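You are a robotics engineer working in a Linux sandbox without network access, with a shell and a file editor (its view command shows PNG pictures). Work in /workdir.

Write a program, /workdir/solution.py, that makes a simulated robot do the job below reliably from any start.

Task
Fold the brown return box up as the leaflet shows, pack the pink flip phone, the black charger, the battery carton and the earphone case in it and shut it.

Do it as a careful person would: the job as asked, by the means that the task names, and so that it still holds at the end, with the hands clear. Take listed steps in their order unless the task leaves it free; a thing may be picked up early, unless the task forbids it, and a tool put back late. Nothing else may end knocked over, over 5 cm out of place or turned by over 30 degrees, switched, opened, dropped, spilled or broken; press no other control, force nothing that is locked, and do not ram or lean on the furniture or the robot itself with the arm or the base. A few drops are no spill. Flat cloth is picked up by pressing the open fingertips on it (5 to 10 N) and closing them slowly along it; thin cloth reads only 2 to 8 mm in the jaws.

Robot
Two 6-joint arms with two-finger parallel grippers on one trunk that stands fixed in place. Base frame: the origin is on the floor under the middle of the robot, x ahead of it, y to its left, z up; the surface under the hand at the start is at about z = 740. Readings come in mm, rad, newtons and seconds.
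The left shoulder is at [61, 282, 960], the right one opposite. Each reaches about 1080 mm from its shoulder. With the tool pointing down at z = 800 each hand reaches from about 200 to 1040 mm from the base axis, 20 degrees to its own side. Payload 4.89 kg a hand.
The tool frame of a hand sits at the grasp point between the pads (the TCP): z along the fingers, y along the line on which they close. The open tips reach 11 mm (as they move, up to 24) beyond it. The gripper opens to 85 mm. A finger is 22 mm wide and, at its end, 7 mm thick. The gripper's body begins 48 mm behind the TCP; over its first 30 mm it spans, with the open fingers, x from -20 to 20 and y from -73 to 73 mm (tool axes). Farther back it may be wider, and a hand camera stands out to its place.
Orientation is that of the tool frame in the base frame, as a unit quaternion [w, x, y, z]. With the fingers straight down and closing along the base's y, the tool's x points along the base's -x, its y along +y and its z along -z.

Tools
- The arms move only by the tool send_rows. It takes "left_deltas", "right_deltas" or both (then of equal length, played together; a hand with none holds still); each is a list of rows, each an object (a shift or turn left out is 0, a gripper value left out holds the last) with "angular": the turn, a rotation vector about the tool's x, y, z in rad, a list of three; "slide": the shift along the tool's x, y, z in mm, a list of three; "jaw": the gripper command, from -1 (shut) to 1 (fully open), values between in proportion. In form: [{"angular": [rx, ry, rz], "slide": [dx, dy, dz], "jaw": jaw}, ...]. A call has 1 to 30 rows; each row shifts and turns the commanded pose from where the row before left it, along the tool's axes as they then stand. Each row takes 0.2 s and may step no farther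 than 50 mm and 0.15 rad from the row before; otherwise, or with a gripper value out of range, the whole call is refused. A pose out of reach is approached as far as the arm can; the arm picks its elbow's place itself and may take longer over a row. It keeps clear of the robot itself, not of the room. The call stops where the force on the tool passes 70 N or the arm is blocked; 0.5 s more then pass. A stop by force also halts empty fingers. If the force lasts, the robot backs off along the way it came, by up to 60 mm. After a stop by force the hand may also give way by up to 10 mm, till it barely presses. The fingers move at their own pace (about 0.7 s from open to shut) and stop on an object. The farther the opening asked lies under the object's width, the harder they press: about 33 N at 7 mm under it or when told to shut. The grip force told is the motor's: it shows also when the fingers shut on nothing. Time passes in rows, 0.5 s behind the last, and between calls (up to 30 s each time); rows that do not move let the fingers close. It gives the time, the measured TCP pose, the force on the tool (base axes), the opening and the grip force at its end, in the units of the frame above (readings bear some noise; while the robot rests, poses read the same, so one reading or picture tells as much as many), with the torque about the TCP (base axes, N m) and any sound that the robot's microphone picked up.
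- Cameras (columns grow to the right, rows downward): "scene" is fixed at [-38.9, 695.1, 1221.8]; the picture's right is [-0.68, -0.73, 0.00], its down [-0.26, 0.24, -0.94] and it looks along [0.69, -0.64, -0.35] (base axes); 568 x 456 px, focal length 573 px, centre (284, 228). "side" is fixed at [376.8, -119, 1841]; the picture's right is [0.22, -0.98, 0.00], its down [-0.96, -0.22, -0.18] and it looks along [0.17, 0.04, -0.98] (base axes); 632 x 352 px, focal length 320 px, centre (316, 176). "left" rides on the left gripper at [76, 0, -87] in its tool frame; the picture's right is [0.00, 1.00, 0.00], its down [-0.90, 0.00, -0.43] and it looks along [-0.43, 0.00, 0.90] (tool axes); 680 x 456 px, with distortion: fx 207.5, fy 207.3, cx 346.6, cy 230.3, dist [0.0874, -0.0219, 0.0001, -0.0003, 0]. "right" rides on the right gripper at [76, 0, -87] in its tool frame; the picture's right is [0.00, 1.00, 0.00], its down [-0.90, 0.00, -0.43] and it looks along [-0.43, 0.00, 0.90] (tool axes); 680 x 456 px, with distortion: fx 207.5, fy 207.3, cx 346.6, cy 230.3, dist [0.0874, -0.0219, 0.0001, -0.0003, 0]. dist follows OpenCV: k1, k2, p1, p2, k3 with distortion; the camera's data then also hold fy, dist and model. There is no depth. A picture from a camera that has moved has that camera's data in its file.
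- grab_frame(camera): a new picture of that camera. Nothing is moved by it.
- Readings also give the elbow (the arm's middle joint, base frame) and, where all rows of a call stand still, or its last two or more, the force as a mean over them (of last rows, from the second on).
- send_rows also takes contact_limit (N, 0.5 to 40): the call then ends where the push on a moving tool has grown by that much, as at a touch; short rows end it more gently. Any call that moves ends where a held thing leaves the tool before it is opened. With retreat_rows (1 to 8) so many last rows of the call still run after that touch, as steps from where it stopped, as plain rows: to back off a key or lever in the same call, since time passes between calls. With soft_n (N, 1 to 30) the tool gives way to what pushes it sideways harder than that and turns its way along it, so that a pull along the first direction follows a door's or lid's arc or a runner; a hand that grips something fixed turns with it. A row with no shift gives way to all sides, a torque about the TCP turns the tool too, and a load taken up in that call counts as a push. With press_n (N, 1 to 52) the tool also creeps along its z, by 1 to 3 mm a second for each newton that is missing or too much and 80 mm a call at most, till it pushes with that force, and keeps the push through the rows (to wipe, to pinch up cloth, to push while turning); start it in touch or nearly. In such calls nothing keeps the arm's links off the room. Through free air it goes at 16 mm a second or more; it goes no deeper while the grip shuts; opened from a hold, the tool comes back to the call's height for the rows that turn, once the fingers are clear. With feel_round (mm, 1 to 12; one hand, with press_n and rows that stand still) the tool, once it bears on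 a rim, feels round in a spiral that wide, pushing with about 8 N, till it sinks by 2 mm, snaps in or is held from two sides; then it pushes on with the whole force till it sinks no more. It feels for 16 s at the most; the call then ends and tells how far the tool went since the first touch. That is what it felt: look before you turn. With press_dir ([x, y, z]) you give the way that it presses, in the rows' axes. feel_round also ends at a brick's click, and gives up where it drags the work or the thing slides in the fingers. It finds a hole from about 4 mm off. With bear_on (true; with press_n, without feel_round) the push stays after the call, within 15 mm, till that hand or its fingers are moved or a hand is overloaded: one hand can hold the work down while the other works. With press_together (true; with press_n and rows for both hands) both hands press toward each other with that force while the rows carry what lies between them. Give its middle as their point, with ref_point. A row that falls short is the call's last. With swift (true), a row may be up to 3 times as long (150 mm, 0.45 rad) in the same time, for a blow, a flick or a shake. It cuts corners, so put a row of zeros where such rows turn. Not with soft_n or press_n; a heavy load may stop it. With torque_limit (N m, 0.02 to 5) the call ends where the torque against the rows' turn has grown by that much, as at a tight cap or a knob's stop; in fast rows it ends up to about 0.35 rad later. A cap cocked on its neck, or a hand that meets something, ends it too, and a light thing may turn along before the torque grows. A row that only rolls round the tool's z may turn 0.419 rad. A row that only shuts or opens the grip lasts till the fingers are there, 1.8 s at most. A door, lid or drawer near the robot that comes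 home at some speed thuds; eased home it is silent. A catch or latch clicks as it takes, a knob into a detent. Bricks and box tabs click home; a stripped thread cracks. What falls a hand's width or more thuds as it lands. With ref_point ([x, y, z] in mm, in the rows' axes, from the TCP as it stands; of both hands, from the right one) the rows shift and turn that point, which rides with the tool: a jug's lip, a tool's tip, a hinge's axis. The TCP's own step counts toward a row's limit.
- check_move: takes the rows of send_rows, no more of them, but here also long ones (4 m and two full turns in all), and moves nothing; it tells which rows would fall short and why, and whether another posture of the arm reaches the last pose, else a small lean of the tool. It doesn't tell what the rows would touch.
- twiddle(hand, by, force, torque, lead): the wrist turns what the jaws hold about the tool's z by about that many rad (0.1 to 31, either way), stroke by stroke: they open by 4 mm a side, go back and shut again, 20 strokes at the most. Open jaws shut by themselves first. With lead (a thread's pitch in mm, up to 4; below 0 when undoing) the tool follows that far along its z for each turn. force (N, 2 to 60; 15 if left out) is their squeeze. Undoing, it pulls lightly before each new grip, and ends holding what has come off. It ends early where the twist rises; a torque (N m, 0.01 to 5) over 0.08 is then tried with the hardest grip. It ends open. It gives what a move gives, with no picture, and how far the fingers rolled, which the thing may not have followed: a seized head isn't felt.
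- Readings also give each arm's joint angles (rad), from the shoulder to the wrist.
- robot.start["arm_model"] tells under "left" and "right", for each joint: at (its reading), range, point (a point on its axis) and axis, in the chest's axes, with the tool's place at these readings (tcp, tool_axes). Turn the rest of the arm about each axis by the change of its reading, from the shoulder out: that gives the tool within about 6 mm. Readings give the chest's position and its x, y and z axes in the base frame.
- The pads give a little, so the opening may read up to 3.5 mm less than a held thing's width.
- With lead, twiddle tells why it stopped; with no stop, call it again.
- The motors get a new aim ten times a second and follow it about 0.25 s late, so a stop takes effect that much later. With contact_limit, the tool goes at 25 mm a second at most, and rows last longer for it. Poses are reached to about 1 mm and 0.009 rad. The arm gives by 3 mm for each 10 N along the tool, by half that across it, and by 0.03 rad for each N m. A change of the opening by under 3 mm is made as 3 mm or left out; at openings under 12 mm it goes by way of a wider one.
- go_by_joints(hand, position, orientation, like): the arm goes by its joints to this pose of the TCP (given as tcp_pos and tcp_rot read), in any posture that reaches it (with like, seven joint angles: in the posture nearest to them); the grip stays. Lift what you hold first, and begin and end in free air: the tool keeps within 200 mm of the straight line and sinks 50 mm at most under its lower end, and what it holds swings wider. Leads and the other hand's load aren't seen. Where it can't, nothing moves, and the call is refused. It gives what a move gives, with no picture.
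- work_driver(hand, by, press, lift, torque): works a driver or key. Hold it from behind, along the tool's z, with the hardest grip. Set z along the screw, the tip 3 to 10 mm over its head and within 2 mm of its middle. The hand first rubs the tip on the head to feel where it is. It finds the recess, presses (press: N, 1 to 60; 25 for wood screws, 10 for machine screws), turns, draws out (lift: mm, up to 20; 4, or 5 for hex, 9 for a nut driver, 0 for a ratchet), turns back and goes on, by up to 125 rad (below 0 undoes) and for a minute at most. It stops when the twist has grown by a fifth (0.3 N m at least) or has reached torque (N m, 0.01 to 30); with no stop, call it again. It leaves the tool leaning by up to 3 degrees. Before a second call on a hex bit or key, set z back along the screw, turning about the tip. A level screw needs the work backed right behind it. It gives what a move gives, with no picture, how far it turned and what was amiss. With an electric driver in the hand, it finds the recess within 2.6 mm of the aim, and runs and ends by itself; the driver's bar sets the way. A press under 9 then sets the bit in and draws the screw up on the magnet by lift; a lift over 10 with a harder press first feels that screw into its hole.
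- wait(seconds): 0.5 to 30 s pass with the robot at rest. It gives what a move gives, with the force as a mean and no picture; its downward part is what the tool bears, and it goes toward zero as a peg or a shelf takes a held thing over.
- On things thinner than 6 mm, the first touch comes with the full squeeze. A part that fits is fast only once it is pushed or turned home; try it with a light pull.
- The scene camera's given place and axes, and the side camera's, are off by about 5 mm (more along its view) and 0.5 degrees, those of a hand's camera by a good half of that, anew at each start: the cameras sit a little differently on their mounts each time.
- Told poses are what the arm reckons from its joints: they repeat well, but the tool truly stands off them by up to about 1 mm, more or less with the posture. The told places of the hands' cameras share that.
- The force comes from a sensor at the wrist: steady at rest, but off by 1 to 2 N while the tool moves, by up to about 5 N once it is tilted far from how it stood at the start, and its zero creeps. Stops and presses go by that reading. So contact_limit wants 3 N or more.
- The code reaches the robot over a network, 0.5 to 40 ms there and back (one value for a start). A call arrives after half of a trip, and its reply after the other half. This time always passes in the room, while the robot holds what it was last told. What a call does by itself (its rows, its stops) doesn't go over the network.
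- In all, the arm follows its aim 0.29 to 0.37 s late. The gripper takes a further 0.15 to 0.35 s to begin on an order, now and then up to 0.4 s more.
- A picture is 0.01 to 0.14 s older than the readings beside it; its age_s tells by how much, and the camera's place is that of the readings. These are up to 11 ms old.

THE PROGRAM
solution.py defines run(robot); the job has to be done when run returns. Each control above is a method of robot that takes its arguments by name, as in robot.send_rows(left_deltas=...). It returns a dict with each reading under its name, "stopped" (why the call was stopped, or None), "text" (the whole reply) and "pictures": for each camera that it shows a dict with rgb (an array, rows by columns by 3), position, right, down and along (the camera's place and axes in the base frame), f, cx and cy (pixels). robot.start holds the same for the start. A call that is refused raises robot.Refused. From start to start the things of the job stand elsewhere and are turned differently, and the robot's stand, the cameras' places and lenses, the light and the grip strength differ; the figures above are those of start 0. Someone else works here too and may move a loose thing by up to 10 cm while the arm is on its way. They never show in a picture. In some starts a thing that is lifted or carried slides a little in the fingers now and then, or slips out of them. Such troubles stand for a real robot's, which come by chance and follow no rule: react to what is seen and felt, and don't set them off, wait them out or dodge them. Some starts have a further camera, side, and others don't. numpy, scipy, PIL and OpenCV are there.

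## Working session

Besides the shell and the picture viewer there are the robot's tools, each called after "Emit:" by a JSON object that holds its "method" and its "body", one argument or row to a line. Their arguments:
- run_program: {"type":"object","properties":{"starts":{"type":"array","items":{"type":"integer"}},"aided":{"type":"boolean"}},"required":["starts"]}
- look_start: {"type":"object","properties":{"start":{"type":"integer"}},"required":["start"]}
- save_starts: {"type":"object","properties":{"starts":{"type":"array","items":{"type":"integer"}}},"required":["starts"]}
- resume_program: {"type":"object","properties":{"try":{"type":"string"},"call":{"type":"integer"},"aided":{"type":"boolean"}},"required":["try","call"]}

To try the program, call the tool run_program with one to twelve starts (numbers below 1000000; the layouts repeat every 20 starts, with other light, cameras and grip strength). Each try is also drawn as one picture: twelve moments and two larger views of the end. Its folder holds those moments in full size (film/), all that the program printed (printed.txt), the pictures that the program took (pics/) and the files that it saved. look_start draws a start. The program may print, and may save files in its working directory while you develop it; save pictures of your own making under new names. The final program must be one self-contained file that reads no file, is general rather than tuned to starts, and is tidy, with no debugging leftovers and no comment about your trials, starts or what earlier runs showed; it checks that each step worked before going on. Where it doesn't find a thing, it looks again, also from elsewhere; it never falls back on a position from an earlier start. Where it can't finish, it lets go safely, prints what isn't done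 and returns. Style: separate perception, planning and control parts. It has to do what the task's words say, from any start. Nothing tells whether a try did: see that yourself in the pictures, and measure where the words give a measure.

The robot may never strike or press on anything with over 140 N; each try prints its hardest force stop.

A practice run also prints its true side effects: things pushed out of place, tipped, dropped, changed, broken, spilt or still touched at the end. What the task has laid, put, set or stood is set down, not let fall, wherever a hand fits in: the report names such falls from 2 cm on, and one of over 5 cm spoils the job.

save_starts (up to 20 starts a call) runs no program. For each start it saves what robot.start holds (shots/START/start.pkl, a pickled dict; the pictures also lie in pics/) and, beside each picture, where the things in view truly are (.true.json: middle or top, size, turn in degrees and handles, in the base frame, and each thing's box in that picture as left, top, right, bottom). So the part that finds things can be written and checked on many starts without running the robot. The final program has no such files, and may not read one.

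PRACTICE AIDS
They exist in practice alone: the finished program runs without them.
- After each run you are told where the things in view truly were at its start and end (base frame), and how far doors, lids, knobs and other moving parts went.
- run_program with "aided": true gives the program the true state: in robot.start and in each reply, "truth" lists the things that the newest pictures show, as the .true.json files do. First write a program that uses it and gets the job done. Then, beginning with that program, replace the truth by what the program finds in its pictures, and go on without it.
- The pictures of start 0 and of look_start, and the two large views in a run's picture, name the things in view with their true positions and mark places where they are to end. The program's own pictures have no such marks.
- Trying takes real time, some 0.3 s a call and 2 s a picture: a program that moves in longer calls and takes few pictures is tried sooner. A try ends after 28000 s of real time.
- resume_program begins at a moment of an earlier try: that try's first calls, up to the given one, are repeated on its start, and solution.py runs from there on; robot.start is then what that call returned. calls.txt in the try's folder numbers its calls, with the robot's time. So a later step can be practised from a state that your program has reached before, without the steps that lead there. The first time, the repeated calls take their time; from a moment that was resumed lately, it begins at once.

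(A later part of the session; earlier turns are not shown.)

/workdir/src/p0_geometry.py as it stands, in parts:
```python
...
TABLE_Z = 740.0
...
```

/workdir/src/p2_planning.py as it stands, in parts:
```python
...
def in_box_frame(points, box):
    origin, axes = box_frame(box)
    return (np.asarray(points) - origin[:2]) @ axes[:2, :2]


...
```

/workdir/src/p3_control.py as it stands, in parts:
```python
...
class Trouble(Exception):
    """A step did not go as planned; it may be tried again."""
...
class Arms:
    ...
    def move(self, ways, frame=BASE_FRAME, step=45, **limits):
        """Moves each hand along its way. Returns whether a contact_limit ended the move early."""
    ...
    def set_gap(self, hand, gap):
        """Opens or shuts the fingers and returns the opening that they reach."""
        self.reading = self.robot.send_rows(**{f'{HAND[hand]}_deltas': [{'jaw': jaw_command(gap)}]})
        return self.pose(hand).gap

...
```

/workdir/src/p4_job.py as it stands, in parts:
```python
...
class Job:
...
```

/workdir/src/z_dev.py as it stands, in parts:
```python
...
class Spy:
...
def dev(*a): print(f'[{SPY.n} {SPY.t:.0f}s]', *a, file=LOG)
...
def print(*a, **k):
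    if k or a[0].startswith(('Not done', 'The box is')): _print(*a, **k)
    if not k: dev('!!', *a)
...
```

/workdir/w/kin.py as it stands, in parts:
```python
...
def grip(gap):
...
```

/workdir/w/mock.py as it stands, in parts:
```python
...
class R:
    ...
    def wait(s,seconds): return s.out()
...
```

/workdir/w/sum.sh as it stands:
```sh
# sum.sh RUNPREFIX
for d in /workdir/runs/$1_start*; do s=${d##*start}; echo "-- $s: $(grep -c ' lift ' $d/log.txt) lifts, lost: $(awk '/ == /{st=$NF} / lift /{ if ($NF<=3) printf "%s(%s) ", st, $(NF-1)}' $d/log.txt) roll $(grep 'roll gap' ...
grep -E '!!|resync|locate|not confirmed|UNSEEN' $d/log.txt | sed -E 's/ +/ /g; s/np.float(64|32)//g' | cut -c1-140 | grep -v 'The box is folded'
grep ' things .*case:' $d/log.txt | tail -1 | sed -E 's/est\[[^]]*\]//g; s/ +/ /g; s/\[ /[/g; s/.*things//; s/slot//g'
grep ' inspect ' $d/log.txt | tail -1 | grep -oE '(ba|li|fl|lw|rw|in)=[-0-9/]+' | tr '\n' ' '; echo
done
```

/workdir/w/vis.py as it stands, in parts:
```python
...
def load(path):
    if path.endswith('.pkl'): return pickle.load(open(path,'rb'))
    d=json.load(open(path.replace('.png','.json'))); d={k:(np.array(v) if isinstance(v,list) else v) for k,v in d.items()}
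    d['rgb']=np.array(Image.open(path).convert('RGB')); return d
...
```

Emit:
{"method": "run_program", "body": {
  "starts": [109,110,111,112,113,115,117,119],
  "aided": true
}}

```text
start 109: the program ran to its end; ended at 684 s after 405 calls; force stops 0; side effects: none; picture: runs/035_start109/film.png
truly, at the start (base frame, mm): brown return box middle [629.0, -100.0, 741.0], turned -83.0 degrees; pink flip phone middle [537.0, 186.0, 749.0], turned -157.0 degrees; brown return box inside top [631.0, -100.0, 743.0], turned -83.0 degrees; black charger middle [764.0, 135.0, 751.0], turned -138.0 degrees; battery carton middle [707.0, -325.0, 748.0], turned -56.0 degrees; earphone case middle [620.0, -394.0, 750.0], turned -144.0 degrees; brown return box right front ear middle [554.0, -224.0, 741.0], turned to -0.0 degrees (shut 90.0, open 0.0); brown return box right side middle [644.0, -212.0, 741.0], turned to 0.0 degrees (shut 90.0, open 0.0); brown return box left front ear middle [525.0, 0.0, 741.0], turned to -0.0 degrees (shut 90.0, open 0.0); brown return box left side middle [615.0, 12.0, 741.0], turned to 0.0 degrees (shut 90.0, open 0.0); brown return box left back ear middle [702.0, 23.0, 741.0], turned to 0.0 degrees (shut 90.0, open 0.0); brown return box inner wall middle [493.0, -118.0, 741.0], turned to -0.0 degrees (shut 90.0, open 0.0); brown return box wall top middle [517.0, -115.0, 741.0], turned to -0.0 degrees (shut 90.0, open 0.0); brown return box right back ear middle [731.0, -201.0, 741.0], turned to 0.0 degrees (shut 90.0, open 0.0); brown return box front wall middle [542.0, -111.0, 741.0], turned to -0.0 degrees (shut 90.0, open 0.0); brown return box left lid wing middle [788.0, 24.0, 741.0], turned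 to 0.0 degrees (shut 90.0, open 0.0)
truly, at the end (base frame, mm): brown return box middle [565.0, -64.0, 741.0], turned -93.0 degrees; pink flip phone middle [550.0, -31.0, 752.0], turned 177.0 degrees; brown return box inside top [567.0, -64.0, 743.0], turned -93.0 degrees; black charger middle [541.0, -113.0, 754.0], turned 177.0 degrees; battery carton middle [598.0, -29.0, 751.0], turned -3.0 degrees; earphone case middle [587.0, -107.0, 753.0], turned -160.0 degrees; brown return box right side middle [560.0, -156.0, 763.0], turned to 89.1 degrees (shut 90.0, open 0.0); brown return box right lid wing middle [565.0, -152.0, 768.0], turned to 87.9 degrees (shut 90.0, open 0.0); blue charging lead middle [756.0, 486.0, 742.0]; brown return box right front ear middle [498.0, -125.0, 763.0], turned to 89.5 degrees (shut 90.0, open 0.0); brown return box right back ear middle [625.0, -135.0, 763.0], turned to 89.3 degrees (shut 90.0, open 0.0); yellow charging lead middle [756.0, 595.0, 742.0]; brown return box wall top middle [502.0, -60.0, 785.0], turned to 89.3 degrees (shut 90.0, open 0.0); brown return box lid middle [573.0, -65.0, 784.0], turned to 93.1 degrees (shut 90.0, open 0.0); brown return box lid flap middle [510.0, -61.0, 767.0], turned to 86.3 degrees (shut 90.0, open 0.0); brown return box inner wall middle [506.0, -61.0, 763.0], turned to 89.7 degrees (shut 90.0, open 0.0)
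truly, parts that move: brown return box right front ear turns from 90 (shut) to 0 (open) degrees: -0 at the start, -44.4 to 169.8 on the way, 89.5 at the end; brown return box right side turns from 90 (shut) to 0 (open) degrees: 0 at the start, 0 to 150.5 on the way, 89.1 at the end; brown return box left front ear turns from 90 (shut) to 0 (open) degrees: -0 at the start, -50.6 to 169.6 on the way, 89.5 at the end; brown return box left side turns from 90 (shut) to 0 (open) degrees: 0 at the start, 0 to 152.1 on the way, 89.1 at the end; brown return box left back ear turns from 90 (shut) to 0 (open) degrees: 0 at the start, -50.6 to 168.7 on the way, 89.3 at the end; brown return box inner wall turns from 90 (shut) to 0 (open) degrees: -0 at the start, -0.2 to 99.6 on the way, 89.7 at the end; brown return box wall top turns from 90 (shut) to 0 (open) degrees: -0 at the start, -0.7 to 98.4 on the way, 89.3 at the end; brown return box right back ear turns from 90 (shut) to 0 (open) degrees: 0 at the start, -44.4 to 168.8 on the way, 89.3 at the end
The box is folded, packed and shut.
405 calls 684 s

start 110: the program ran to its end; ended at 728 s after 451 calls; force stops 0; side effects: none; picture: runs/035_start110/film.png
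truly, at the start (base frame, mm): brown return box middle [665.0, -103.0, 741.0], turned -113.0 degrees; pink flip phone middle [802.0, 153.0, 749.0], turned -56.0 degrees; brown return box inside top [666.0, -104.0, 743.0], turned -113.0 degrees; black charger middle [608.0, 115.0, 751.0], turned 163.0 degrees; battery carton middle [469.0, -249.0, 748.0], turned 173.0 degrees; earphone case middle [579.0, -288.0, 750.0], turned 46.0 degrees; brown return box left front ear middle [625.0, 36.0, 741.0], turned to -0.0 degrees (shut 90.0, open 0.0); brown return box left side middle [708.0, 1.0, 741.0], turned to 0.0 degrees (shut 90.0, open 0.0); brown return box inner wall middle [538.0, -50.0, 741.0], turned to 0.0 degrees (shut 90.0, open 0.0); brown return box wall top middle [560.0, -59.0, 741.0], turned to -0.0 degrees (shut 90.0, open 0.0); brown return box front wall middle [583.0, -69.0, 741.0], turned to -0.0 degrees (shut 90.0, open 0.0); brown return box right back ear middle [702.0, -241.0, 741.0], turned to 0.0 degrees (shut 90.0, open 0.0); brown return box right side middle [621.0, -207.0, 741.0], turned to 0.0 degrees (shut 90.0, open 0.0); brown return box right lid wing middle [785.0, -265.0, 741.0], turned to 0.0 degrees (shut 90.0, open 0.0); brown return box left back ear middle [789.0, -33.0, 741.0], turned to 0.0 degrees (shut 90.0, open 0.0); brown return box right front ear middle [538.0, -172.0, 741.0], turned to -0.0 degrees (shut 90.0, open 0.0)
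truly, at the end (base frame, mm): brown return box middle [553.0, -67.0, 741.0], turned -93.0 degrees; pink flip phone middle [539.0, -32.0, 752.0], turned 177.0 degrees; brown return box inside top [555.0, -67.0, 743.0], turned -93.0 degrees; black charger middle [530.0, -115.0, 754.0], turned 177.0 degrees; battery carton middle [585.0, -29.0, 751.0], turned 177.0 degrees; earphone case middle [578.0, -109.0, 753.0], turned 28.0 degrees; blue charging lead middle [706.0, 535.0, 742.0]; brown return box right side middle [548.0, -158.0, 763.0], turned to 89.3 degrees (shut 90.0, open 0.0); brown return box right lid wing middle [553.0, -155.0, 767.0], turned to 87.7 degrees (shut 90.0, open 0.0); brown return box right front ear middle [486.0, -128.0, 763.0], turned to 89.5 degrees (shut 90.0, open 0.0); brown return box right back ear middle [613.0, -137.0, 763.0], turned to 89.3 degrees (shut 90.0, open 0.0); yellow charging lead middle [706.0, 645.0, 742.0]; blue pin plug middle [800.0, 509.0, 744.0], turned -90.0 degrees; ferrite rod middle [634.0, -735.0, 754.0], turned -90.0 degrees; brown return box wall top middle [489.0, -64.0, 785.0], turned to 90.1 degrees (shut 90.0, open 0.0); blue wide plug middle [796.0, 561.0, 744.0], turned -90.0 degrees
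truly, parts that move: brown return box left front ear turns from 90 (shut) to 0 (open) degrees: -0 at the start, -56.7 to 169.8 on the way, 89.5 at the end; brown return box left side turns from 90 (shut) to 0 (open) degrees: 0 at the start, 0 to 154 on the way, 89.3 at the end; brown return box inner wall turns from 90 (shut) to 0 (open) degrees: 0 at the start, -0.6 to 109.3 on the way, 89 at the end; brown return box wall top turns from 90 (shut) to 0 (open) degrees: -0 at the start, -0.1 to 98.4 on the way, 90.1 at the end; brown return box front wall turns from 90 (shut) to 0 (open) degrees: -0 at the start, -0 to 90.7 on the way, 89.3 at the end; brown return box right back ear turns from 90 (shut) to 0 (open) degrees: 0 at the start, -55.5 to 168.7 on the way, 89.3 at the end; brown return box right side turns from 90 (shut) to 0 (open) degrees: 0 at the start, 0 to 153.9 on the way, 89.3 at the end; brown return box right lid wing turns from 90 (shut) to 0 (open) degrees: 0 at the start, 0 to 154 on the way, 87.7 at the end
The box is folded, packed and shut.
451 calls 728 s

start 111: the program ran to its end; ended at 695 s after 414 calls; force stops 0; side effects: none; picture: runs/035_start111/film.png
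truly, at the start (base frame, mm): brown return box middle [580.0, -23.0, 741.0], turned -94.0 degrees; pink flip phone middle [573.0, 289.0, 749.0], turned -5.0 degrees; brown return box inside top [582.0, -23.0, 743.0], turned -94.0 degrees; black charger middle [574.0, 171.0, 751.0], turned -111.0 degrees; battery carton middle [767.0, -264.0, 748.0], turned 127.0 degrees; earphone case middle [563.0, -280.0, 750.0], turned 165.0 degrees; brown return box left front ear middle [499.0, 97.0, 741.0], turned to -0.0 degrees (shut 90.0, open 0.0); brown return box left side middle [589.0, 90.0, 741.0], turned to 0.0 degrees (shut 90.0, open 0.0); brown return box left back ear middle [676.0, 83.0, 741.0], turned to 0.0 degrees (shut 90.0, open 0.0); brown return box front wall middle [492.0, -16.0, 741.0], turned to -0.0 degrees (shut 90.0, open 0.0); brown return box wall top middle [467.0, -14.0, 741.0], turned to -0.0 degrees (shut 90.0, open 0.0); brown return box inner wall middle [443.0, -12.0, 741.0], turned to -0.0 degrees (shut 90.0, open 0.0); brown return box back wall middle [668.0, -30.0, 741.0], turned to -0.0 degrees (shut 90.0, open 0.0); brown return box right back ear middle [659.0, -142.0, 741.0], turned to 0.0 degrees (shut 90.0, open 0.0); brown return box left lid wing middle [761.0, 66.0, 741.0], turned to 0.0 degrees (shut 90.0, open 0.0); brown return box right side middle [571.0, -136.0, 741.0], turned to 0.0 degrees (shut 90.0, open 0.0)
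truly, at the end (base frame, mm): brown return box middle [550.0, -18.0, 741.0], turned -93.0 degrees; pink flip phone middle [534.0, 12.0, 752.0], turned -3.0 degrees; brown return box inside top [552.0, -18.0, 743.0], turned -93.0 degrees; black charger middle [524.0, -66.0, 754.0], turned 177.0 degrees; battery carton middle [582.0, 18.0, 751.0], turned 177.0 degrees; earphone case middle [573.0, -61.0, 753.0], turned 147.0 degrees; blue charging lead middle [706.0, 585.0, 742.0]; ferrite rod middle [634.0, -685.0, 754.0], turned -90.0 degrees; brown return box right side middle [546.0, -109.0, 763.0], turned to 90.1 degrees (shut 90.0, open 0.0); brown return box right lid wing middle [551.0, -105.0, 767.0], turned to 89.1 degrees (shut 90.0, open 0.0); brown return box right front ear middle [484.0, -79.0, 763.0], turned to 89.5 degrees (shut 90.0, open 0.0); blue pin plug middle [800.0, 559.0, 744.0], turned -90.0 degrees; square speaker middle [761.0, -679.0, 777.0], turned -90.0 degrees; yellow charging lead middle [706.0, 695.0, 742.0]; brown return box left side middle [554.0, 73.0, 763.0], turned to 89.9 degrees (shut 90.0, open 0.0); brown return box right back ear middle [610.0, -88.0, 763.0], turned to 89.4 degrees (shut 90.0, open 0.0)
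truly, parts that move: brown return box left front ear turns from 90 (shut) to 0 (open) degrees: -0 at the start, -51.7 to 169.5 on the way, 89.5 at the end; brown return box left side turns from 90 (shut) to 0 (open) degrees: 0 at the start, 0 to 152.5 on the way, 89.9 at the end; brown return box left back ear turns from 90 (shut) to 0 (open) degrees: 0 at the start, -51.7 to 168.7 on the way, 89.3 at the end; brown return box front wall turns from 90 (shut) to 0 (open) degrees: -0 at the start, -0 to 90.7 on the way, 89.3 at the end; brown return box wall top turns from 90 (shut) to 0 (open) degrees: -0 at the start, -0 to 98.5 on the way, 90.6 at the end; brown return box inner wall turns from 90 (shut) to 0 (open) degrees: -0 at the start, -0.3 to 108.7 on the way, 88.5 at the end; brown return box back wall turns from 90 (shut) to 0 (open) degrees: -0 at the start, -0.2 to 90.6 on the way, 87.1 at the end; brown return box right back ear turns from 90 (shut) to 0 (open) degrees: 0 at the start, -56.9 to 169.1 on the way, 89.4 at the end
The box is folded, packed and shut.
414 calls 695 s

start 112: the program ran to its end; ended at 693 s after 412 calls; force stops 0; side effects: none; picture: runs/035_start112/film.png
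truly, at the start (base frame, mm): brown return box middle [596.0, 53.0, 741.0], turned -117.0 degrees; pink flip phone middle [462.0, 259.0, 749.0], turned 103.0 degrees; brown return box inside top [597.0, 52.0, 743.0], turned -117.0 degrees; black charger middle [639.0, 378.0, 751.0], turned -14.0 degrees; battery carton middle [508.0, -146.0, 748.0], turned -91.0 degrees; earphone case middle [440.0, -231.0, 750.0], turned -160.0 degrees; brown return box right side middle [544.0, -48.0, 741.0], turned to 0.0 degrees (shut 90.0, open 0.0); brown return box right back ear middle [622.0, -88.0, 741.0], turned to 0.0 degrees (shut 90.0, open 0.0); brown return box right front ear middle [464.0, -6.0, 741.0], turned to -0.0 degrees (shut 90.0, open 0.0); brown return box right lid wing middle [704.0, -118.0, 741.0], turned to 0.0 degrees (shut 90.0, open 0.0); blue pin plug middle [750.0, 659.0, 744.0], turned -90.0 degrees; brown return box back wall middle [674.0, 12.0, 741.0], turned to -0.0 degrees (shut 90.0, open 0.0); blue charging lead middle [656.0, 685.0, 742.0]; leaflet middle [949.0, 349.0, 873.0], turned -90.0 degrees; brown return box front wall middle [517.0, 93.0, 741.0], turned to -0.0 degrees (shut 90.0, open 0.0); brown return box lid middle [748.0, -25.0, 741.0], turned to -0.0 degrees (shut 90.0, open 0.0)
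truly, at the end (base frame, mm): brown return box middle [510.0, 57.0, 741.0], turned -92.0 degrees; pink flip phone middle [495.0, 88.0, 752.0], turned -2.0 degrees; brown return box inside top [512.0, 57.0, 743.0], turned -92.0 degrees; black charger middle [485.0, 11.0, 754.0], turned 178.0 degrees; battery carton middle [543.0, 93.0, 751.0], turned 177.0 degrees; earphone case middle [535.0, 14.0, 753.0], turned 168.0 degrees; ferrite rod middle [584.0, -585.0, 754.0], turned -90.0 degrees; square speaker middle [711.0, -579.0, 777.0], turned -90.0 degrees; brown return box left side middle [514.0, 149.0, 763.0], turned to 89.7 degrees (shut 90.0, open 0.0); brown return box left lid wing middle [518.0, 144.0, 767.0], turned to 87.5 degrees (shut 90.0, open 0.0); radio parts board middle [620.0, -677.0, 757.0], turned -90.0 degrees; brown return box left front ear middle [449.0, 124.0, 763.0], turned to 89.5 degrees (shut 90.0, open 0.0); amplifier board middle [704.0, -663.0, 783.0], turned -90.0 degrees; brown return box left back ear middle [576.0, 121.0, 763.0], turned to 89.3 degrees (shut 90.0, open 0.0); blue charging lead middle [656.0, 685.0, 742.0]; brown return box wall top middle [446.0, 60.0, 784.0], turned to 92.7 degrees (shut 90.0, open 0.0)
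truly, parts that move: brown return box right side turns from 90 (shut) to 0 (open) degrees: 0 at the start, 0 to 153.4 on the way, 89.7 at the end; brown return box right back ear turns from 90 (shut) to 0 (open) degrees: 0 at the start, -54.1 to 168.7 on the way, 89.3 at the end; brown return box right front ear turns from 90 (shut) to 0 (open) degrees: -0 at the start, -54.2 to 169.5 on the way, 89.5 at the end; brown return box right lid wing turns from 90 (shut) to 0 (open) degrees: 0 at the start, 0 to 154.7 on the way, 87.5 at the end; brown return box back wall turns from 90 (shut) to 0 (open) degrees: -0 at the start, -0.5 to 90.6 on the way, 87.1 at the end; brown return box front wall turns from 90 (shut) to 0 (open) degrees: -0 at the start, -0 to 90.7 on the way, 89.3 at the end; brown return box lid turns from 90 (shut) to 0 (open) degrees: -0 at the start, -1.9 to 94.1 on the way, 94.1 at the end; brown return box inner wall turns from 90 (shut) to 0 (open) degrees: 0 at the start, -1.4 to 108.6 on the way, 86.3 at the end
The box is folded, packed and shut.
412 calls 693 s

start 113: the program ran to its end; ended at 686 s after 403 calls; force stops 0; side effects: none; picture: runs/035_start113/film.png
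truly, at the start (base frame, mm): brown return box middle [570.0, -44.0, 741.0], turned -93.0 degrees; pink flip phone middle [455.0, 227.0, 749.0], turned 83.0 degrees; brown return box inside top [572.0, -44.0, 743.0], turned -93.0 degrees; black charger middle [615.0, 269.0, 751.0], turned -104.0 degrees; battery carton middle [564.0, -245.0, 748.0], turned 80.0 degrees; earphone case middle [407.0, -286.0, 750.0], turned -139.0 degrees; brown return box right side middle [563.0, -157.0, 741.0], turned to 0.0 degrees (shut 90.0, open 0.0); brown return box left side middle [577.0, 69.0, 741.0], turned to 0.0 degrees (shut 90.0, open 0.0); brown return box right front ear middle [473.0, -151.0, 741.0], turned to -0.0 degrees (shut 90.0, open 0.0); brown return box right back ear middle [651.0, -162.0, 741.0], turned to 0.0 degrees (shut 90.0, open 0.0); brown return box left front ear middle [487.0, 74.0, 741.0], turned to -0.0 degrees (shut 90.0, open 0.0); brown return box left back ear middle [664.0, 63.0, 741.0], turned to 0.0 degrees (shut 90.0, open 0.0); brown return box right lid wing middle [737.0, -157.0, 741.0], turned to 0.0 degrees (shut 90.0, open 0.0); leaflet middle [894.0, 251.0, 873.0], turned -90.0 degrees; brown return box left lid wing middle [750.0, 48.0, 741.0], turned to 0.0 degrees (shut 90.0, open 0.0); brown return box front wall middle [482.0, -39.0, 741.0], turned to -0.0 degrees (shut 90.0, open 0.0)
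truly, at the end (base frame, mm): brown return box middle [459.0, -44.0, 741.0], turned -92.0 degrees; pink flip phone middle [443.0, -13.0, 752.0], turned -2.0 degrees; brown return box inside top [461.0, -44.0, 743.0], turned -92.0 degrees; black charger middle [436.0, -93.0, 754.0], turned 179.0 degrees; battery carton middle [491.0, -9.0, 751.0], turned -2.0 degrees; earphone case middle [484.0, -88.0, 753.0], turned -155.0 degrees; blue charging lead middle [606.0, 586.0, 742.0]; ferrite rod middle [534.0, -685.0, 754.0], turned -90.0 degrees; blue pin plug middle [700.0, 559.0, 744.0], turned -90.0 degrees; square speaker middle [662.0, -679.0, 777.0], turned -90.0 degrees; brown return box right side middle [457.0, -136.0, 763.0], turned to 89.6 degrees (shut 90.0, open 0.0); brown return box right lid wing middle [462.0, -132.0, 767.0], turned to 88.9 degrees (shut 90.0, open 0.0); blue wide plug middle [696.0, 611.0, 744.0], turned -90.0 degrees; yellow charging lead middle [606.0, 695.0, 742.0]; brown return box right back ear middle [521.0, -113.0, 763.0], turned to 89.3 degrees (shut 90.0, open 0.0); brown return box right front ear middle [394.0, -107.0, 763.0], turned to 89.5 degrees (shut 90.0, open 0.0)
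truly, parts that move: brown return box right side turns from 90 (shut) to 0 (open) degrees: 0 at the start, 0 to 152.5 on the way, 89.6 at the end; brown return box left side turns from 90 (shut) to 0 (open) degrees: 0 at the start, 0 to 155.2 on the way, 89.6 at the end; brown return box right front ear turns from 90 (shut) to 0 (open) degrees: -0 at the start, -51.2 to 169.8 on the way, 89.5 at the end; brown return box right back ear turns from 90 (shut) to 0 (open) degrees: 0 at the start, -51.2 to 169.4 on the way, 89.3 at the end; brown return box left front ear turns from 90 (shut) to 0 (open) degrees: -0 at the start, -60.1 to 168.9 on the way, 89.5 at the end; brown return box left back ear turns from 90 (shut) to 0 (open) degrees: 0 at the start, -60 to 168.6 on the way, 89.3 at the end; brown return box right lid wing turns from 90 (shut) to 0 (open) degrees: 0 at the start, 0 to 153.6 on the way, 88.9 at the end; brown return box left lid wing turns from 90 (shut) to 0 (open) degrees: 0 at the start, 0 to 157.3 on the way, 90.1 at the end
The box is folded, packed and shut.
403 calls 686 s

start 115: the program ran to its end; ended at 644 s after 388 calls; force stops 0; side effects: none; picture: runs/035_start115/film.png
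truly, at the start (base frame, mm): brown return box middle [595.0, 12.0, 741.0], turned -101.0 degrees; pink flip phone middle [602.0, 292.0, 749.0], turned 19.0 degrees; brown return box inside top [597.0, 11.0, 743.0], turned -101.0 degrees; black charger middle [749.0, 368.0, 751.0], turned -152.0 degrees; battery carton middle [746.0, -255.0, 748.0], turned -122.0 degrees; earphone case middle [642.0, -206.0, 750.0], turned -27.0 degrees; brown return box right side middle [574.0, -99.0, 741.0], turned to 0.0 degrees (shut 90.0, open 0.0); brown return box right front ear middle [485.0, -82.0, 741.0], turned to -0.0 degrees (shut 90.0, open 0.0); brown return box right back ear middle [660.0, -116.0, 741.0], turned to 0.0 degrees (shut 90.0, open 0.0); brown return box left front ear middle [528.0, 140.0, 741.0], turned to -0.0 degrees (shut 90.0, open 0.0); brown return box front wall middle [509.0, 29.0, 741.0], turned to -0.0 degrees (shut 90.0, open 0.0); brown return box wall top middle [484.0, 33.0, 741.0], turned to -0.0 degrees (shut 90.0, open 0.0); brown return box right lid wing middle [746.0, -123.0, 741.0], turned to 0.0 degrees (shut 90.0, open 0.0); brown return box inner wall middle [460.0, 38.0, 741.0], turned to 0.0 degrees (shut 90.0, open 0.0); brown return box left side middle [617.0, 123.0, 741.0], turned to 0.0 degrees (shut 90.0, open 0.0); brown return box back wall middle [682.0, -5.0, 741.0], turned to -0.0 degrees (shut 90.0, open 0.0)
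truly, at the end (base frame, mm): brown return box middle [558.0, 15.0, 741.0], turned -92.0 degrees; pink flip phone middle [542.0, 45.0, 752.0], turned -3.0 degrees; brown return box inside top [559.0, 15.0, 743.0], turned -92.0 degrees; black charger middle [534.0, -35.0, 754.0], turned 178.0 degrees; battery carton middle [590.0, 52.0, 751.0], turned 178.0 degrees; earphone case middle [582.0, -27.0, 753.0], turned -59.0 degrees; ferrite rod middle [634.0, -635.0, 754.0], turned -90.0 degrees; blue charging lead middle [706.0, 635.0, 742.0]; square speaker middle [761.0, -629.0, 777.0], turned -90.0 degrees; brown return box left side middle [562.0, 107.0, 763.0], turned to 89.2 degrees (shut 90.0, open 0.0); brown return box left lid wing middle [566.0, 102.0, 768.0], turned to 88.6 degrees (shut 90.0, open 0.0); brown return box left front ear middle [497.0, 82.0, 763.0], turned to 89.5 degrees (shut 90.0, open 0.0); brown return box right side middle [554.0, -77.0, 763.0], turned to 89.2 degrees (shut 90.0, open 0.0); brown return box right lid wing middle [559.0, -73.0, 768.0], turned to 88.3 degrees (shut 90.0, open 0.0); radio parts board middle [670.0, -727.0, 757.0], turned -90.0 degrees; blue pin plug middle [800.0, 609.0, 744.0], turned -90.0 degrees
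truly, parts that move: brown return box right side turns from 90 (shut) to 0 (open) degrees: 0 at the start, 0 to 153 on the way, 89.2 at the end; brown return box right front ear turns from 90 (shut) to 0 (open) degrees: -0 at the start, -53.8 to 169.9 on the way, 89.5 at the end; brown return box right back ear turns from 90 (shut) to 0 (open) degrees: 0 at the start, -53.8 to 169.1 on the way, 89.3 at the end; brown return box left front ear turns from 90 (shut) to 0 (open) degrees: -0 at the start, -50.3 to 169.8 on the way, 89.5 at the end; brown return box front wall turns from 90 (shut) to 0 (open) degrees: -0 at the start, -0 to 90.7 on the way, 89.3 at the end; brown return box wall top turns from 90 (shut) to 0 (open) degrees: -0 at the start, -0.1 to 98.5 on the way, 88.9 at the end; brown return box right lid wing turns from 90 (shut) to 0 (open) degrees: 0 at the start, 0 to 155.6 on the way, 88.3 at the end; brown return box inner wall turns from 90 (shut) to 0 (open) degrees: 0 at the start, -0.3 to 108.7 on the way, 90.1 at the end
The box is folded, packed and shut.
388 calls 644 s

start 117: the program ran to its end; ended at 667 s after 407 calls; force stops 0; side effects: none; picture: runs/035_start117/film.png
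truly, at the start (base frame, mm): brown return box middle [543.0, -46.0, 741.0], turned -73.0 degrees; pink flip phone middle [465.0, 165.0, 749.0], turned -95.0 degrees; brown return box inside top [545.0, -46.0, 743.0], turned -73.0 degrees; black charger middle [633.0, 247.0, 751.0], turned 134.0 degrees; battery carton middle [597.0, -283.0, 748.0], turned 173.0 degrees; earphone case middle [731.0, -209.0, 750.0], turned -87.0 degrees; brown return box right side middle [577.0, -155.0, 741.0], turned to 0.0 degrees (shut 90.0, open 0.0); brown return box right back ear middle [660.0, -128.0, 741.0], turned to 0.0 degrees (shut 90.0, open 0.0); brown return box right front ear middle [490.0, -181.0, 741.0], turned to -0.0 degrees (shut 90.0, open 0.0); brown return box right lid wing middle [740.0, -94.0, 741.0], turned to 0.0 degrees (shut 90.0, open 0.0); brown return box left back ear middle [594.0, 87.0, 741.0], turned to 0.0 degrees (shut 90.0, open 0.0); brown return box left lid wing middle [679.0, 103.0, 741.0], turned to 0.0 degrees (shut 90.0, open 0.0); brown return box back wall middle [628.0, -20.0, 741.0], turned to -0.0 degrees (shut 90.0, open 0.0); brown return box left side middle [510.0, 62.0, 741.0], turned to 0.0 degrees (shut 90.0, open 0.0); brown return box lid middle [707.0, 4.0, 741.0], turned to -0.0 degrees (shut 90.0, open 0.0); brown return box front wall middle [459.0, -72.0, 741.0], turned to -0.0 degrees (shut 90.0, open 0.0)
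truly, at the end (base frame, mm): brown return box middle [504.0, -45.0, 741.0], turned -91.0 degrees; pink flip phone middle [488.0, -12.0, 752.0], turned 179.0 degrees; brown return box inside top [505.0, -45.0, 743.0], turned -91.0 degrees; black charger middle [482.0, -92.0, 754.0], turned -1.0 degrees; battery carton middle [535.0, -9.0, 751.0], turned 178.0 degrees; earphone case middle [529.0, -88.0, 753.0], turned -102.0 degrees; blue charging lead middle [656.0, 585.0, 742.0]; ferrite rod middle [584.0, -685.0, 754.0], turned -90.0 degrees; brown return box right lid wing middle [506.0, -133.0, 769.0], turned to 88.3 degrees (shut 90.0, open 0.0); brown return box right side middle [502.0, -137.0, 763.0], turned to 89.4 degrees (shut 90.0, open 0.0); blue pin plug middle [750.0, 559.0, 744.0], turned -90.0 degrees; brown return box right front ear middle [439.0, -108.0, 763.0], turned to 89.5 degrees (shut 90.0, open 0.0); brown return box right back ear middle [566.0, -114.0, 763.0], turned to 89.3 degrees (shut 90.0, open 0.0); square speaker middle [711.0, -679.0, 777.0], turned -90.0 degrees; yellow charging lead middle [656.0, 695.0, 742.0]; blue wide plug middle [746.0, 611.0, 744.0], turned -90.0 degrees
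truly, parts that move: brown return box right side turns from 90 (shut) to 0 (open) degrees: 0 at the start, 0 to 151.3 on the way, 89.4 at the end; brown return box right back ear turns from 90 (shut) to 0 (open) degrees: 0 at the start, -47.3 to 168.3 on the way, 89.3 at the end; brown return box right front ear turns from 90 (shut) to 0 (open) degrees: -0 at the start, -47.3 to 168.5 on the way, 89.5 at the end; brown return box right lid wing turns from 90 (shut) to 0 (open) degrees: 0 at the start, 0 to 153.1 on the way, 88.3 at the end; brown return box left back ear turns from 90 (shut) to 0 (open) degrees: 0 at the start, -51.1 to 168.1 on the way, 89.3 at the end; brown return box left lid wing turns from 90 (shut) to 0 (open) degrees: 0 at the start, 0 to 156.4 on the way, 89.2 at the end; brown return box back wall turns from 90 (shut) to 0 (open) degrees: -0 at the start, -0.1 to 90.6 on the way, 86.9 at the end; brown return box left side turns from 90 (shut) to 0 (open) degrees: 0 at the start, 0 to 152.5 on the way, 89.4 at the end
The box is folded, packed and shut.
407 calls 667 s

start 119: the program ran to its end; ended at 695 s after 430 calls; force stops 0; side effects: none; picture: runs/035_start119/film.png
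truly, at the start (base frame, mm): brown return box middle [602.0, -9.0, 741.0], turned -100.0 degrees; pink flip phone middle [602.0, 296.0, 749.0], turned -145.0 degrees; brown return box inside top [603.0, -10.0, 743.0], turned -100.0 degrees; black charger middle [644.0, 172.0, 751.0], turned 97.0 degrees; battery carton middle [472.0, -194.0, 748.0], turned -139.0 degrees; earphone case middle [686.0, -248.0, 750.0], turned 37.0 degrees; brown return box left front ear middle [532.0, 117.0, 741.0], turned to -0.0 degrees (shut 90.0, open 0.0); brown return box left side middle [621.0, 102.0, 741.0], turned to 0.0 degrees (shut 90.0, open 0.0); brown return box right back ear middle [669.0, -135.0, 741.0], turned to 0.0 degrees (shut 90.0, open 0.0); brown return box left back ear middle [707.0, 87.0, 741.0], turned to 0.0 degrees (shut 90.0, open 0.0); brown return box right lid wing middle [756.0, -140.0, 741.0], turned to 0.0 degrees (shut 90.0, open 0.0); brown return box right side middle [582.0, -121.0, 741.0], turned to 0.0 degrees (shut 90.0, open 0.0); brown return box front wall middle [515.0, 6.0, 741.0], turned to -0.0 degrees (shut 90.0, open 0.0); brown return box wall top middle [490.0, 10.0, 741.0], turned to -0.0 degrees (shut 90.0, open 0.0); brown return box inner wall middle [466.0, 14.0, 741.0], turned to 0.0 degrees (shut 90.0, open 0.0); brown return box right front ear middle [493.0, -105.0, 741.0], turned to -0.0 degrees (shut 90.0, open 0.0)
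truly, at the end (base frame, mm): brown return box middle [503.0, -5.0, 741.0], turned -92.0 degrees; pink flip phone middle [488.0, 27.0, 752.0], turned 178.0 degrees; brown return box inside top [505.0, -6.0, 743.0], turned -92.0 degrees; black charger middle [479.0, -56.0, 754.0], turned -2.0 degrees; battery carton middle [535.0, 31.0, 751.0], turned 178.0 degrees; earphone case middle [527.0, -49.0, 753.0], turned 5.0 degrees; blue charging lead middle [656.0, 585.0, 742.0]; ferrite rod middle [584.0, -685.0, 754.0], turned -90.0 degrees; blue pin plug middle [750.0, 559.0, 744.0], turned -90.0 degrees; square speaker middle [711.0, -679.0, 777.0], turned -90.0 degrees; brown return box right side middle [500.0, -97.0, 763.0], turned to 89.9 degrees (shut 90.0, open 0.0); yellow charging lead middle [656.0, 695.0, 742.0]; brown return box right lid wing middle [505.0, -93.0, 767.0], turned to 89.3 degrees (shut 90.0, open 0.0); blue wide plug middle [746.0, 611.0, 744.0], turned -90.0 degrees; brown return box left side middle [507.0, 86.0, 763.0], turned to 90.0 degrees (shut 90.0, open 0.0); brown return box left lid wing middle [512.0, 82.0, 767.0], turned to 88.7 degrees (shut 90.0, open 0.0)
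truly, parts that move: brown return box left front ear turns from 90 (shut) to 0 (open) degrees: -0 at the start, -57 to 169.9 on the way, 89.5 at the end; brown return box left side turns from 90 (shut) to 0 (open) degrees: 0 at the start, 0 to 154 on the way, 90 at the end; brown return box right back ear turns from 90 (shut) to 0 (open) degrees: 0 at the start, -54.6 to 168.7 on the way, 89.3 at the end; brown return box left back ear turns from 90 (shut) to 0 (open) degrees: 0 at the start, -57 to 168.6 on the way, 89.3 at the end; brown return box right lid wing turns from 90 (shut) to 0 (open) degrees: 0 at the start, 0 to 155.1 on the way, 89.3 at the end; brown return box right side turns from 90 (shut) to 0 (open) degrees: 0 at the start, 0 to 153.5 on the way, 89.9 at the end; brown return box front wall turns from 90 (shut) to 0 (open) degrees: -0 at the start, -0 to 90.7 on the way, 89.3 at the end; brown return box wall top turns from 90 (shut) to 0 (open) degrees: -0 at the start, -0 to 98.4 on the way, 88.4 at the end
The box is folded, packed and shut.
430 calls 695 s
```

```bash
cd /workdir && bash w/sum.sh 035
```

```text
-- 109: 19 lifts, lost: wing(True) wing(True) flap(False) flap(True)  roll 9.3   [ 0. -4141. -5530. -5779. -3696. -1552. -378.]
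 phone: [-0.1 -0.7] z752 charger: [0.7 -0.4] z754 carton: [1.4 -0.4] z751 case: [-0.2 -1.8] z753
in=90/90 ba=89/87 li=91/93 fl=88/86 lw=90/89 rw=90/88 
-- 110: 17 lifts, lost: wing(True) flap(False) flap(True)  roll 9.3   [ 0. -3912. -5240. -5925. -3823. -1717. -448.]
[221 346s] resync left 3.1 0.005 0.5
[227 356s] resync left 3.4 0.009 1.0
 phone: [-2.2 0.2] z752 charger: [-0.3 -0.5] z754 carton: [-0.6 -1.5] z751 case: [-1.3 0.2] z753
in=90/89 ba=89/87 li=91/94 fl=88/86 lw=90/88 rw=90/88 
-- 111: 15 lifts, lost: wing(False) flap(True)  roll 9.2   [ 0. -3481. -4731. -5542. -3770. -1747. -487.]
[344 577s] not confirmed battery carton
 phone: [2.6 -0. ] z752 charger: [-0.7 -2.3] z754 carton: [0.9 0.2] z751 case: [0.1 -0.5] z753
in=90/88 ba=89/87 li=91/94 fl=88/85 lw=90/89 rw=90/89 
-- 112: 15 lifts, lost: wing(False) wing(True)  roll 9.3   [ 0. -4104. -5460. -5820. -3753. -1622. -374.]
 phone: [1.6 -0.1] z752 charger: [-2.7 -2.4] z754 carton: [0.9 1.2] z751 case: [0.1 0.5] z753
in=90/86 ba=89/87 li=91/94 fl=88/85 lw=90/88 rw=90/88 
-- 113: 12 lifts, lost:  roll 9.3   [ 0. -4205. -5577. -5927. -3704. -1564. -399.]
 phone: [2.3 0.5] z752 charger: [0.9 -1.1] z754 carton: [2.5 -0.1] z751 case: [1.6 -0.2] z753
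in=90/86 ba=89/87 li=91/94 fl=88/85 lw=90/90 rw=90/89 
-- 115: 14 lifts, lost: wing(True)  roll 9.2   [ 0. -3429. -4638. -5273. -3450. -1555. -383.]
 phone: [2.6 -0. ] z752 charger: [1.3 -1.2] z754 carton: [-0.1 0.2] z751 case: [-0.9 0.5] z753
in=90/90 ba=89/87 li=91/94 fl=88/86 lw=90/89 rw=90/88 
-- 117: 14 lifts, lost: flap(True)  roll 9.2   [ 0. -3134. -4283. -5170. -3553. -1610. -432.]
 phone: [-0.7 -0.6] z752 charger: [-2.1 -0.2] z754 carton: [1.5 -0.1] z751 case: [0.6 -0.3] z753
in=90/87 ba=89/87 li=91/92 fl=88/87 lw=90/89 rw=90/88 
-- 119: 14 lifts, lost: wing(True)  roll 9.6   [ 0. -3662. -4913. -5571. -3616. -1618. -436.]
[38 47s] not confirmed battery carton
[40 49s] locate battery carton {'x': (420.2279495861917), 'y': (-215.90409889606954), 'yaw': (-133.91321219775048), 'z': 0.0, 'seen': True}
 phone: [0.5 0.9] z752 charger: [2.3 -1.2] z754 carton: [0.9 0.2] z751 case: [1.1 -0.5] z753
in=90/91 ba=89/87 li=91/94 fl=88/85 lw=90/89 rw=90/89 
```

View /workdir/runs/035_start112/film.png

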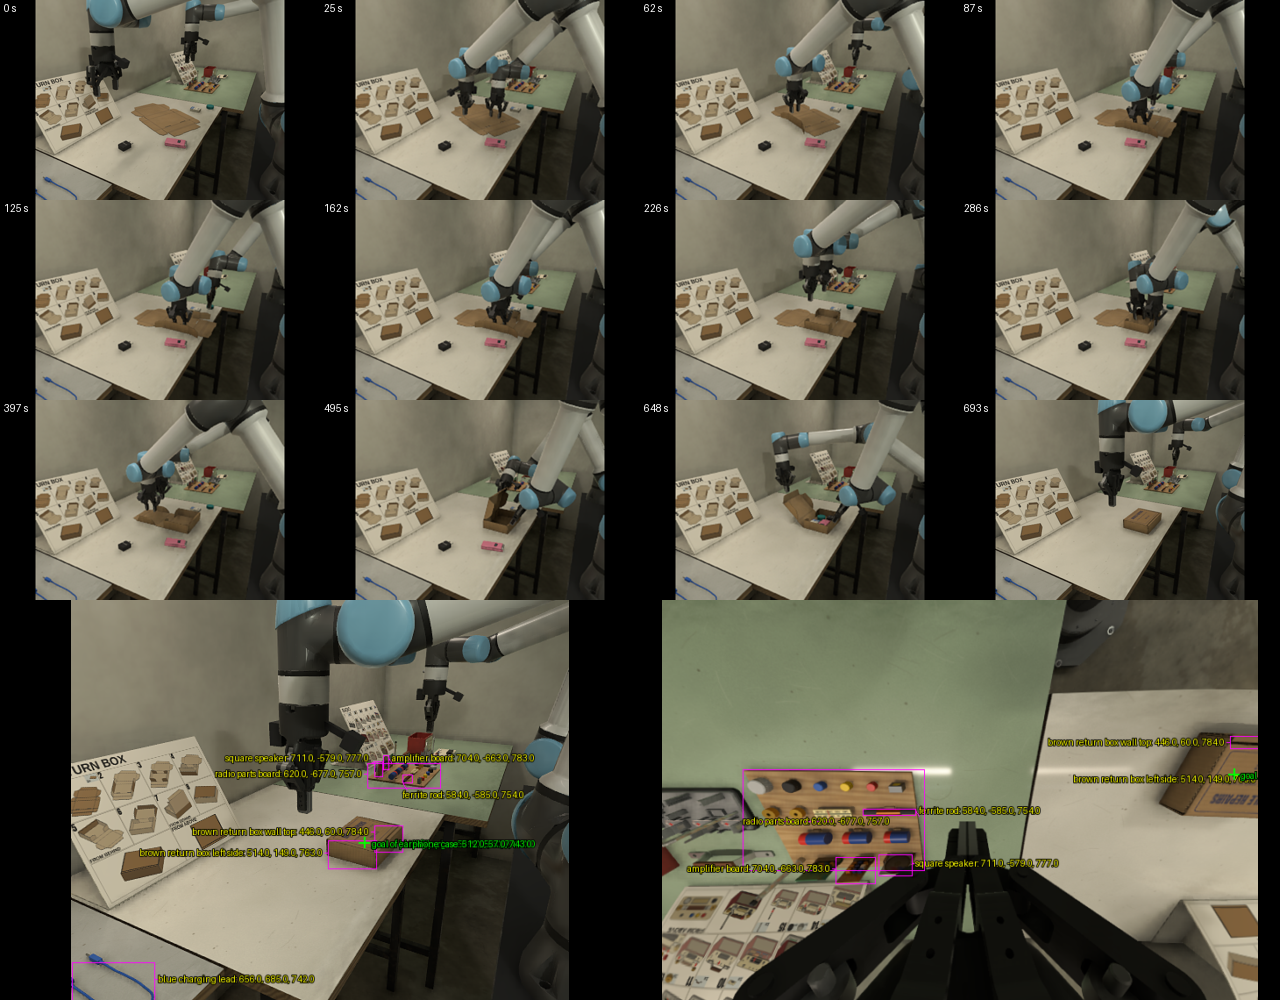

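```bash
cd /workdir && for d in runs/035_start* runs/034_start*; do echo "$d: $(grep -iE 'sound|click|thud' $d/log.txt | sed -E 's/.*(sound[^|]*).*/\1/' | tr '\n' ';' | cut -c1-200)"; done; grep -h -E ' grip | down ' runs/035_start1{09,10,11}/log.txt | sed -E 's/ +/ /g' | cut -c1-170; head -30 runs/035_start112/printed.txt
```

```text
runs/035_start109: 
runs/035_start110: 
runs/035_start111: 
runs/035_start112: 
runs/035_start113: 
runs/035_start115: 
runs/035_start117: 
runs/035_start119: 
runs/034_start56: 
runs/034_start62: 
runs/034_start63: 
runs/034_start64: 
runs/034_start65: 
runs/034_start68: 
runs/034_start70: 
runs/034_start78: 
[307 516s] grip pink flip phone Grip(direction=0, point=(0, 0), width=44, squeeze=8) 44.1 35.8
[312 528s] down pink flip phone 1.6 [0.1 0.5 0.8]
[326 549s] grip black charger Grip(direction=0, point=(0, 8), width=36, squeeze=8) 36.0 34.9
[331 561s] down black charger 0.8 [0.4 0. 1.4]
[345 583s] grip battery carton Grip(direction=90, point=(0, 0), width=58, squeeze=4) 58.0 17.6
[350 594s] down battery carton 0.6 [ 0.6 -0.1 0.9]
[364 614s] grip earphone case Grip(direction=None, point=(0, 0), width=46, squeeze=8) 44.7 28.0
[369 624s] down earphone case 4.9 [ 0.2 -0.2 0.6]
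[24 31s] grip black charger Grip(direction=0, point=(0, 8), width=36, squeeze=8) 35.8 41.7
[27 36s] down black charger -1.2 [-0.1 -0.3 -0.2]
[41 55s] grip battery carton Grip(direction=90, point=(0, 0), width=58, squeeze=4) 57.9 21.0
[44 60s] down battery carton 1.0 [0.3 0.1 0.4]
[58 81s] grip earphone case Grip(direction=None, point=(0, 0), width=46, squeeze=8) 45.1 40.4
[61 85s] down earphone case -0.4 [-0.1 -0.1 0.9]
[350 563s] grip pink flip phone Grip(direction=0, point=(0, 0), width=44, squeeze=8) 44.2 42.1
[356 576s] down pink flip phone 0.5 [ 0.7 -1. 0.2]
[370 598s] grip black charger Grip(direction=0, point=(0, 8), width=36, squeeze=8) 35.8 42.1
[375 609s] down black charger 0.9 [ 0. -1.2 -0.2]
[389 628s] grip battery carton Grip(direction=90, point=(0, 0), width=58, squeeze=4) 57.9 19.8
[394 638s] down battery carton 0.6 [ 1. -0.2 1.3]
[408 658s] grip earphone case Grip(direction=None, point=(0, 0), width=46, squeeze=8) 45.1 41.3
[413 667s] down earphone case 0.4 [ 0.4 -0.5 1.7]
[24 30s] grip black charger Grip(direction=0, point=(0, 8), width=36, squeeze=8) 36.0 28.3
[27 34s] down black charger -0.5 [0.7 0.1 0.8]
[309 518s] grip pink flip phone Grip(direction=0, point=(0, 0), width=44, squeeze=8) 43.9 28.5
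[314 529s] down pink flip phone 0.9 [1.1 0.7 0.4]
[328 549s] grip black charger Grip(direction=0, point=(0, 8), width=36, squeeze=8) 36.0 28.3
[333 561s] down black charger 1.5 [0.5 0.4 0.8]
[351 589s] grip battery carton Grip(direction=90, point=(0, 0), width=58, squeeze=4) 58.0 19.3
[356 601s] down battery carton 0.7 [ 0.2 0.9 -0.5]
[370 621s] grip earphone case Grip(direction=None, point=(0, 0), width=46, squeeze=8) 44.9 28.1
[375 632s] down earphone case 1.0 [ 0.3 -0.2 0.5]
The box is folded, packed and shut.
412 calls 693 s
```

```bash
cd /workdir && grep -rliE 'click|sound|thud|heard' runs/*/log.txt runs/*/printed.txt runs/*/calls.txt 2>/dev/null | head -20; echo ---; grep -rhiE 'click|sound|thud|heard' runs/*/log.txt runs/*/printed.txt runs/*/calls.txt 2>/dev/null | cut -c1-220 | head -20; echo ---; awk '/== stand up/,/== raise the left wing/' runs/035_start112/log.txt | cut -c1-150 | tail -32; python3 - <<'E'
import pickle
s=pickle.load(open('/workdir/shots/0/start.pkl','rb')); print(s.keys())
E
```

```text
---
---
   #162 send l:[-1.9  0.9  4. ] g53.8 r:[ 0.3 -1.3 28.4] g41.6  
   #163 send l:[-1.5  1.7  4.3] g38.1 r:[ 0.7 -1.5 28.4] g41.6  
   #164 send l:[ 0.9 -0.3  6.5] g34.9 r:[ 0.6 -1.3 28. ] g41.6  
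   #165 send l:[ 2.1 -0.5  2.4] g29.1 r:[0.6 0.4 2.6] g39.7 stopped in row 5 (left hand): the held thing left the tool; the commanded pose is now the 
   #166 send l:[0.5 0.4 1.9] g28.5 r:[-3.4  0.5 32.1] g41.9  
   #167 send l:[0.8 0.6 4.1] g28.2 r:[-2.9  0.4 32.6] g41.9  
   #168 send l:[2.1 0.3 2.3] g25.0 r:[-2.9  0.6 32.4] g41.9  
   #169 send l:[5.5 0.5 1.5] g22.4 r:[-3.4  0.4 32.4] g41.9  
   #170 send l:[ 5.3 -0.5  3.9] g18.9 r:[-3.8 -0.3 33.3] g41.9  
   #171 send l:[ 3.2 -0.1  4.5] g13.1 r:[-3.6 -0.1 33.3] g41.9  
   #172 send l:[ 1.8 -0.3  4.4] g9.3 r:[-3.3  0.1 33.1] g41.9  
   #173 wait l:[ 1.9 -0.2  4.6] g9.3 r:[-3.5 -0.4 33.1] g41.9  
[173 289s] roll gap 9.3
   #174 send l:[1.2 0.4 0.6] g19.5 r:[-3.6 -0.4 33.3] g41.9  
   #175 send l:[ 0.4  0.1 -0.3] g19.5 r:[-3.3 -0.2 33.5] g41.9  
   #176 send l:[ 0.3 -0.4  1. ] g0.0 r:[-3.4 -0.3 33.3] g41.9  
   #177 send l:[-1.9  5.3 27.7] g0.0 r:[-2.5 -0.2 32.4] g41.9  
   #178 send l:[0.3 0.  0.3] g0.0 r:[-3.  -0.2 32.8] g41.9  
   #179 send l:[ 0.4 -0.1  0.3] g0.0 r:[0.9 0.1 0.3] g39.0 stopped in row 4 (right hand): the held thing left the tool; the commanded pose is now the 
   #180 send l:[ 0.3 -0.1  0.3] g0.0 r:[1.  0.7 0.6] g39.0  
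   #181 send l:[ 0.1 -0.3  0.1] g0.0 r:[0.3 0.4 0. ] g0.0  
[183 305s]    fit 0.99 427 [0.6 0.2 0.1] fr=91 ls=91 lfe=90 lbe=91 rs=91 rfe=90 rbe=90
[183 305s]    fit 0.83 311 [0.6 0.3 0.1] ls=91 lfe=90 lbe=90 rs=90 rfe=90 rbe=90
[183 305s]    fit 0.84 316 [0.6 0.3 0.1] fr=25 ls=91 lfe=90 lbe=90 rs=90 rfe=90 rbe=90
[183 305s]    fit 0.83 325 [0.6 0.3 0.1] fr=50 ls=91 lfe=90 lbe=90 rs=90 rfe=90 rbe=90
[183 305s]    fit 0.8 325 [0.6 0.3 0.1] fr=50 ls=91 lfe=90 lbe=90 rs=90 rfe=90 rbe=90
[183 305s]    fit 0.54 321 [0.6 0.3 0.1] fr=52 ls=91 lfe=90 lbe=90 rs=90 rfe=90 rbe=90
[183 305s]    fit 0.54 321 [0.6 0.3 0.1] fr=52 ls=91 lfe=90 lbe=90 rs=90 rfe=90 rbe=90
[183 305s]    fit 0.68 316 [0.6 0.3 0.1] fr=70 ls=91 lfe=90 lbe=90 rs=90 rfe=90 rbe=90
[183 305s]    scores [     0. -10993. -11664. -12443. -12851.  -7344.  -6976.  -3895.]
[183 305s] inspect [511.1  54.8 -89.8] ('err', array([-0.9, -0.2,  0.2])) fr=90/89 to=90/93 in=90/86 ls=88/90 lfe=90/90 lbe=90/91 rs=88/90 rfe=90/90 r
[183 305s] == raise the left wing
dict_keys(['stopped', 'text', 't', 'left_tcp_pos', 'left_tcp_rot', 'left_force', 'left_moment', 'left_finger_gap', 'left_grip_force', 'left_joint angles', 'left_elbow', 'right_tcp_pos', 'right_tcp_rot', 'right_force', 'right_moment', 'right_finger_gap', 'right_grip_force', 'right_joint angles', 'right_elbow', 'chest position', 'chest axes', 'pictures', 'arm_model'])
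```

```bash
cd /workdir && cat > w/fault.py <<'E'

# ---- fault injection: the load is let go at a share of its way ----
FAULTS = dict(FAULT_PLAN)
_carry = Job.carry
def carry(self, way):
    load = self.arms.carrying
    plan = FAULTS.get(load.thing.name)
    if plan and len(way) == 4:
        leg, share = plan.pop(0)
        a, b = way[leg - 1], way[leg]
        mid = a._replace(tcp=a.tcp + share * (b.tcp - a.tcp))
        self.arms.move({load.hand: way[:leg] + [mid]}, step=25)
        dev('FAULT', load.thing.name, in_box_frame(mid.tcp[:2], self.box), round(mid.tcp[2] - TABLE_Z))
        self.arms.set_gap(load.hand, load.grip.width + 10)
        self.arms.wait(0.5)
        self.arms.set_gap(load.hand, load.grip.width - load.grip.squeeze)
        raise Trouble('injected: the held thing left the tool')
    return _carry(self, way)
Job.carry = carry
_getattr = Spy.__getattr__
def spy_getattr(s, name):
    f = _getattr(s, name)
    def g(**kw):
        out = f(**kw)
        new = {k: v for k, v in out.items() if k not in s.start and k not in ('truth', 'pictures')}
        if new: dev('KEYS', str(new)[:200])
        return out
    return g
Spy.__getattr__ = spy_getattr
E
grep '==' runs/035_start112/log.txt
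(echo; echo "FAULT_PLAN={'pink flip phone':[(1,0.7)],'black charger':[(3,1.0)],'battery carton':[(3,0.45)],'earphone case':[(3,0.8)]}"; cat w/fault.py) > w/f1.py
```

```text
[0 0s] == find the box and the things
[15 16s] == raise the left side
[40 57s] == raise the right side
[76 115s] == fold in the right front ear
[92 143s] == fold in the right back ear
[108 171s] == fold in the left back ear
[124 198s] == fold in the left front ear
[140 226s] == stand up and lock the front wall
[183 305s] == raise the left wing
[217 362s] == raise the right wing
[242 402s] == raise the flap
[262 438s] == raise the back wall
[302 506s] == pack the pink flip phone
[321 538s] == pack the black charger
[341 577s] == pack the battery carton
[360 609s] == pack the earphone case
[379 638s] == pack the pink flip phone
[379 638s] == pack the black charger
[379 638s] == pack the battery carton
[379 638s] == pack the earphone case
[379 638s] == shut the lid
```

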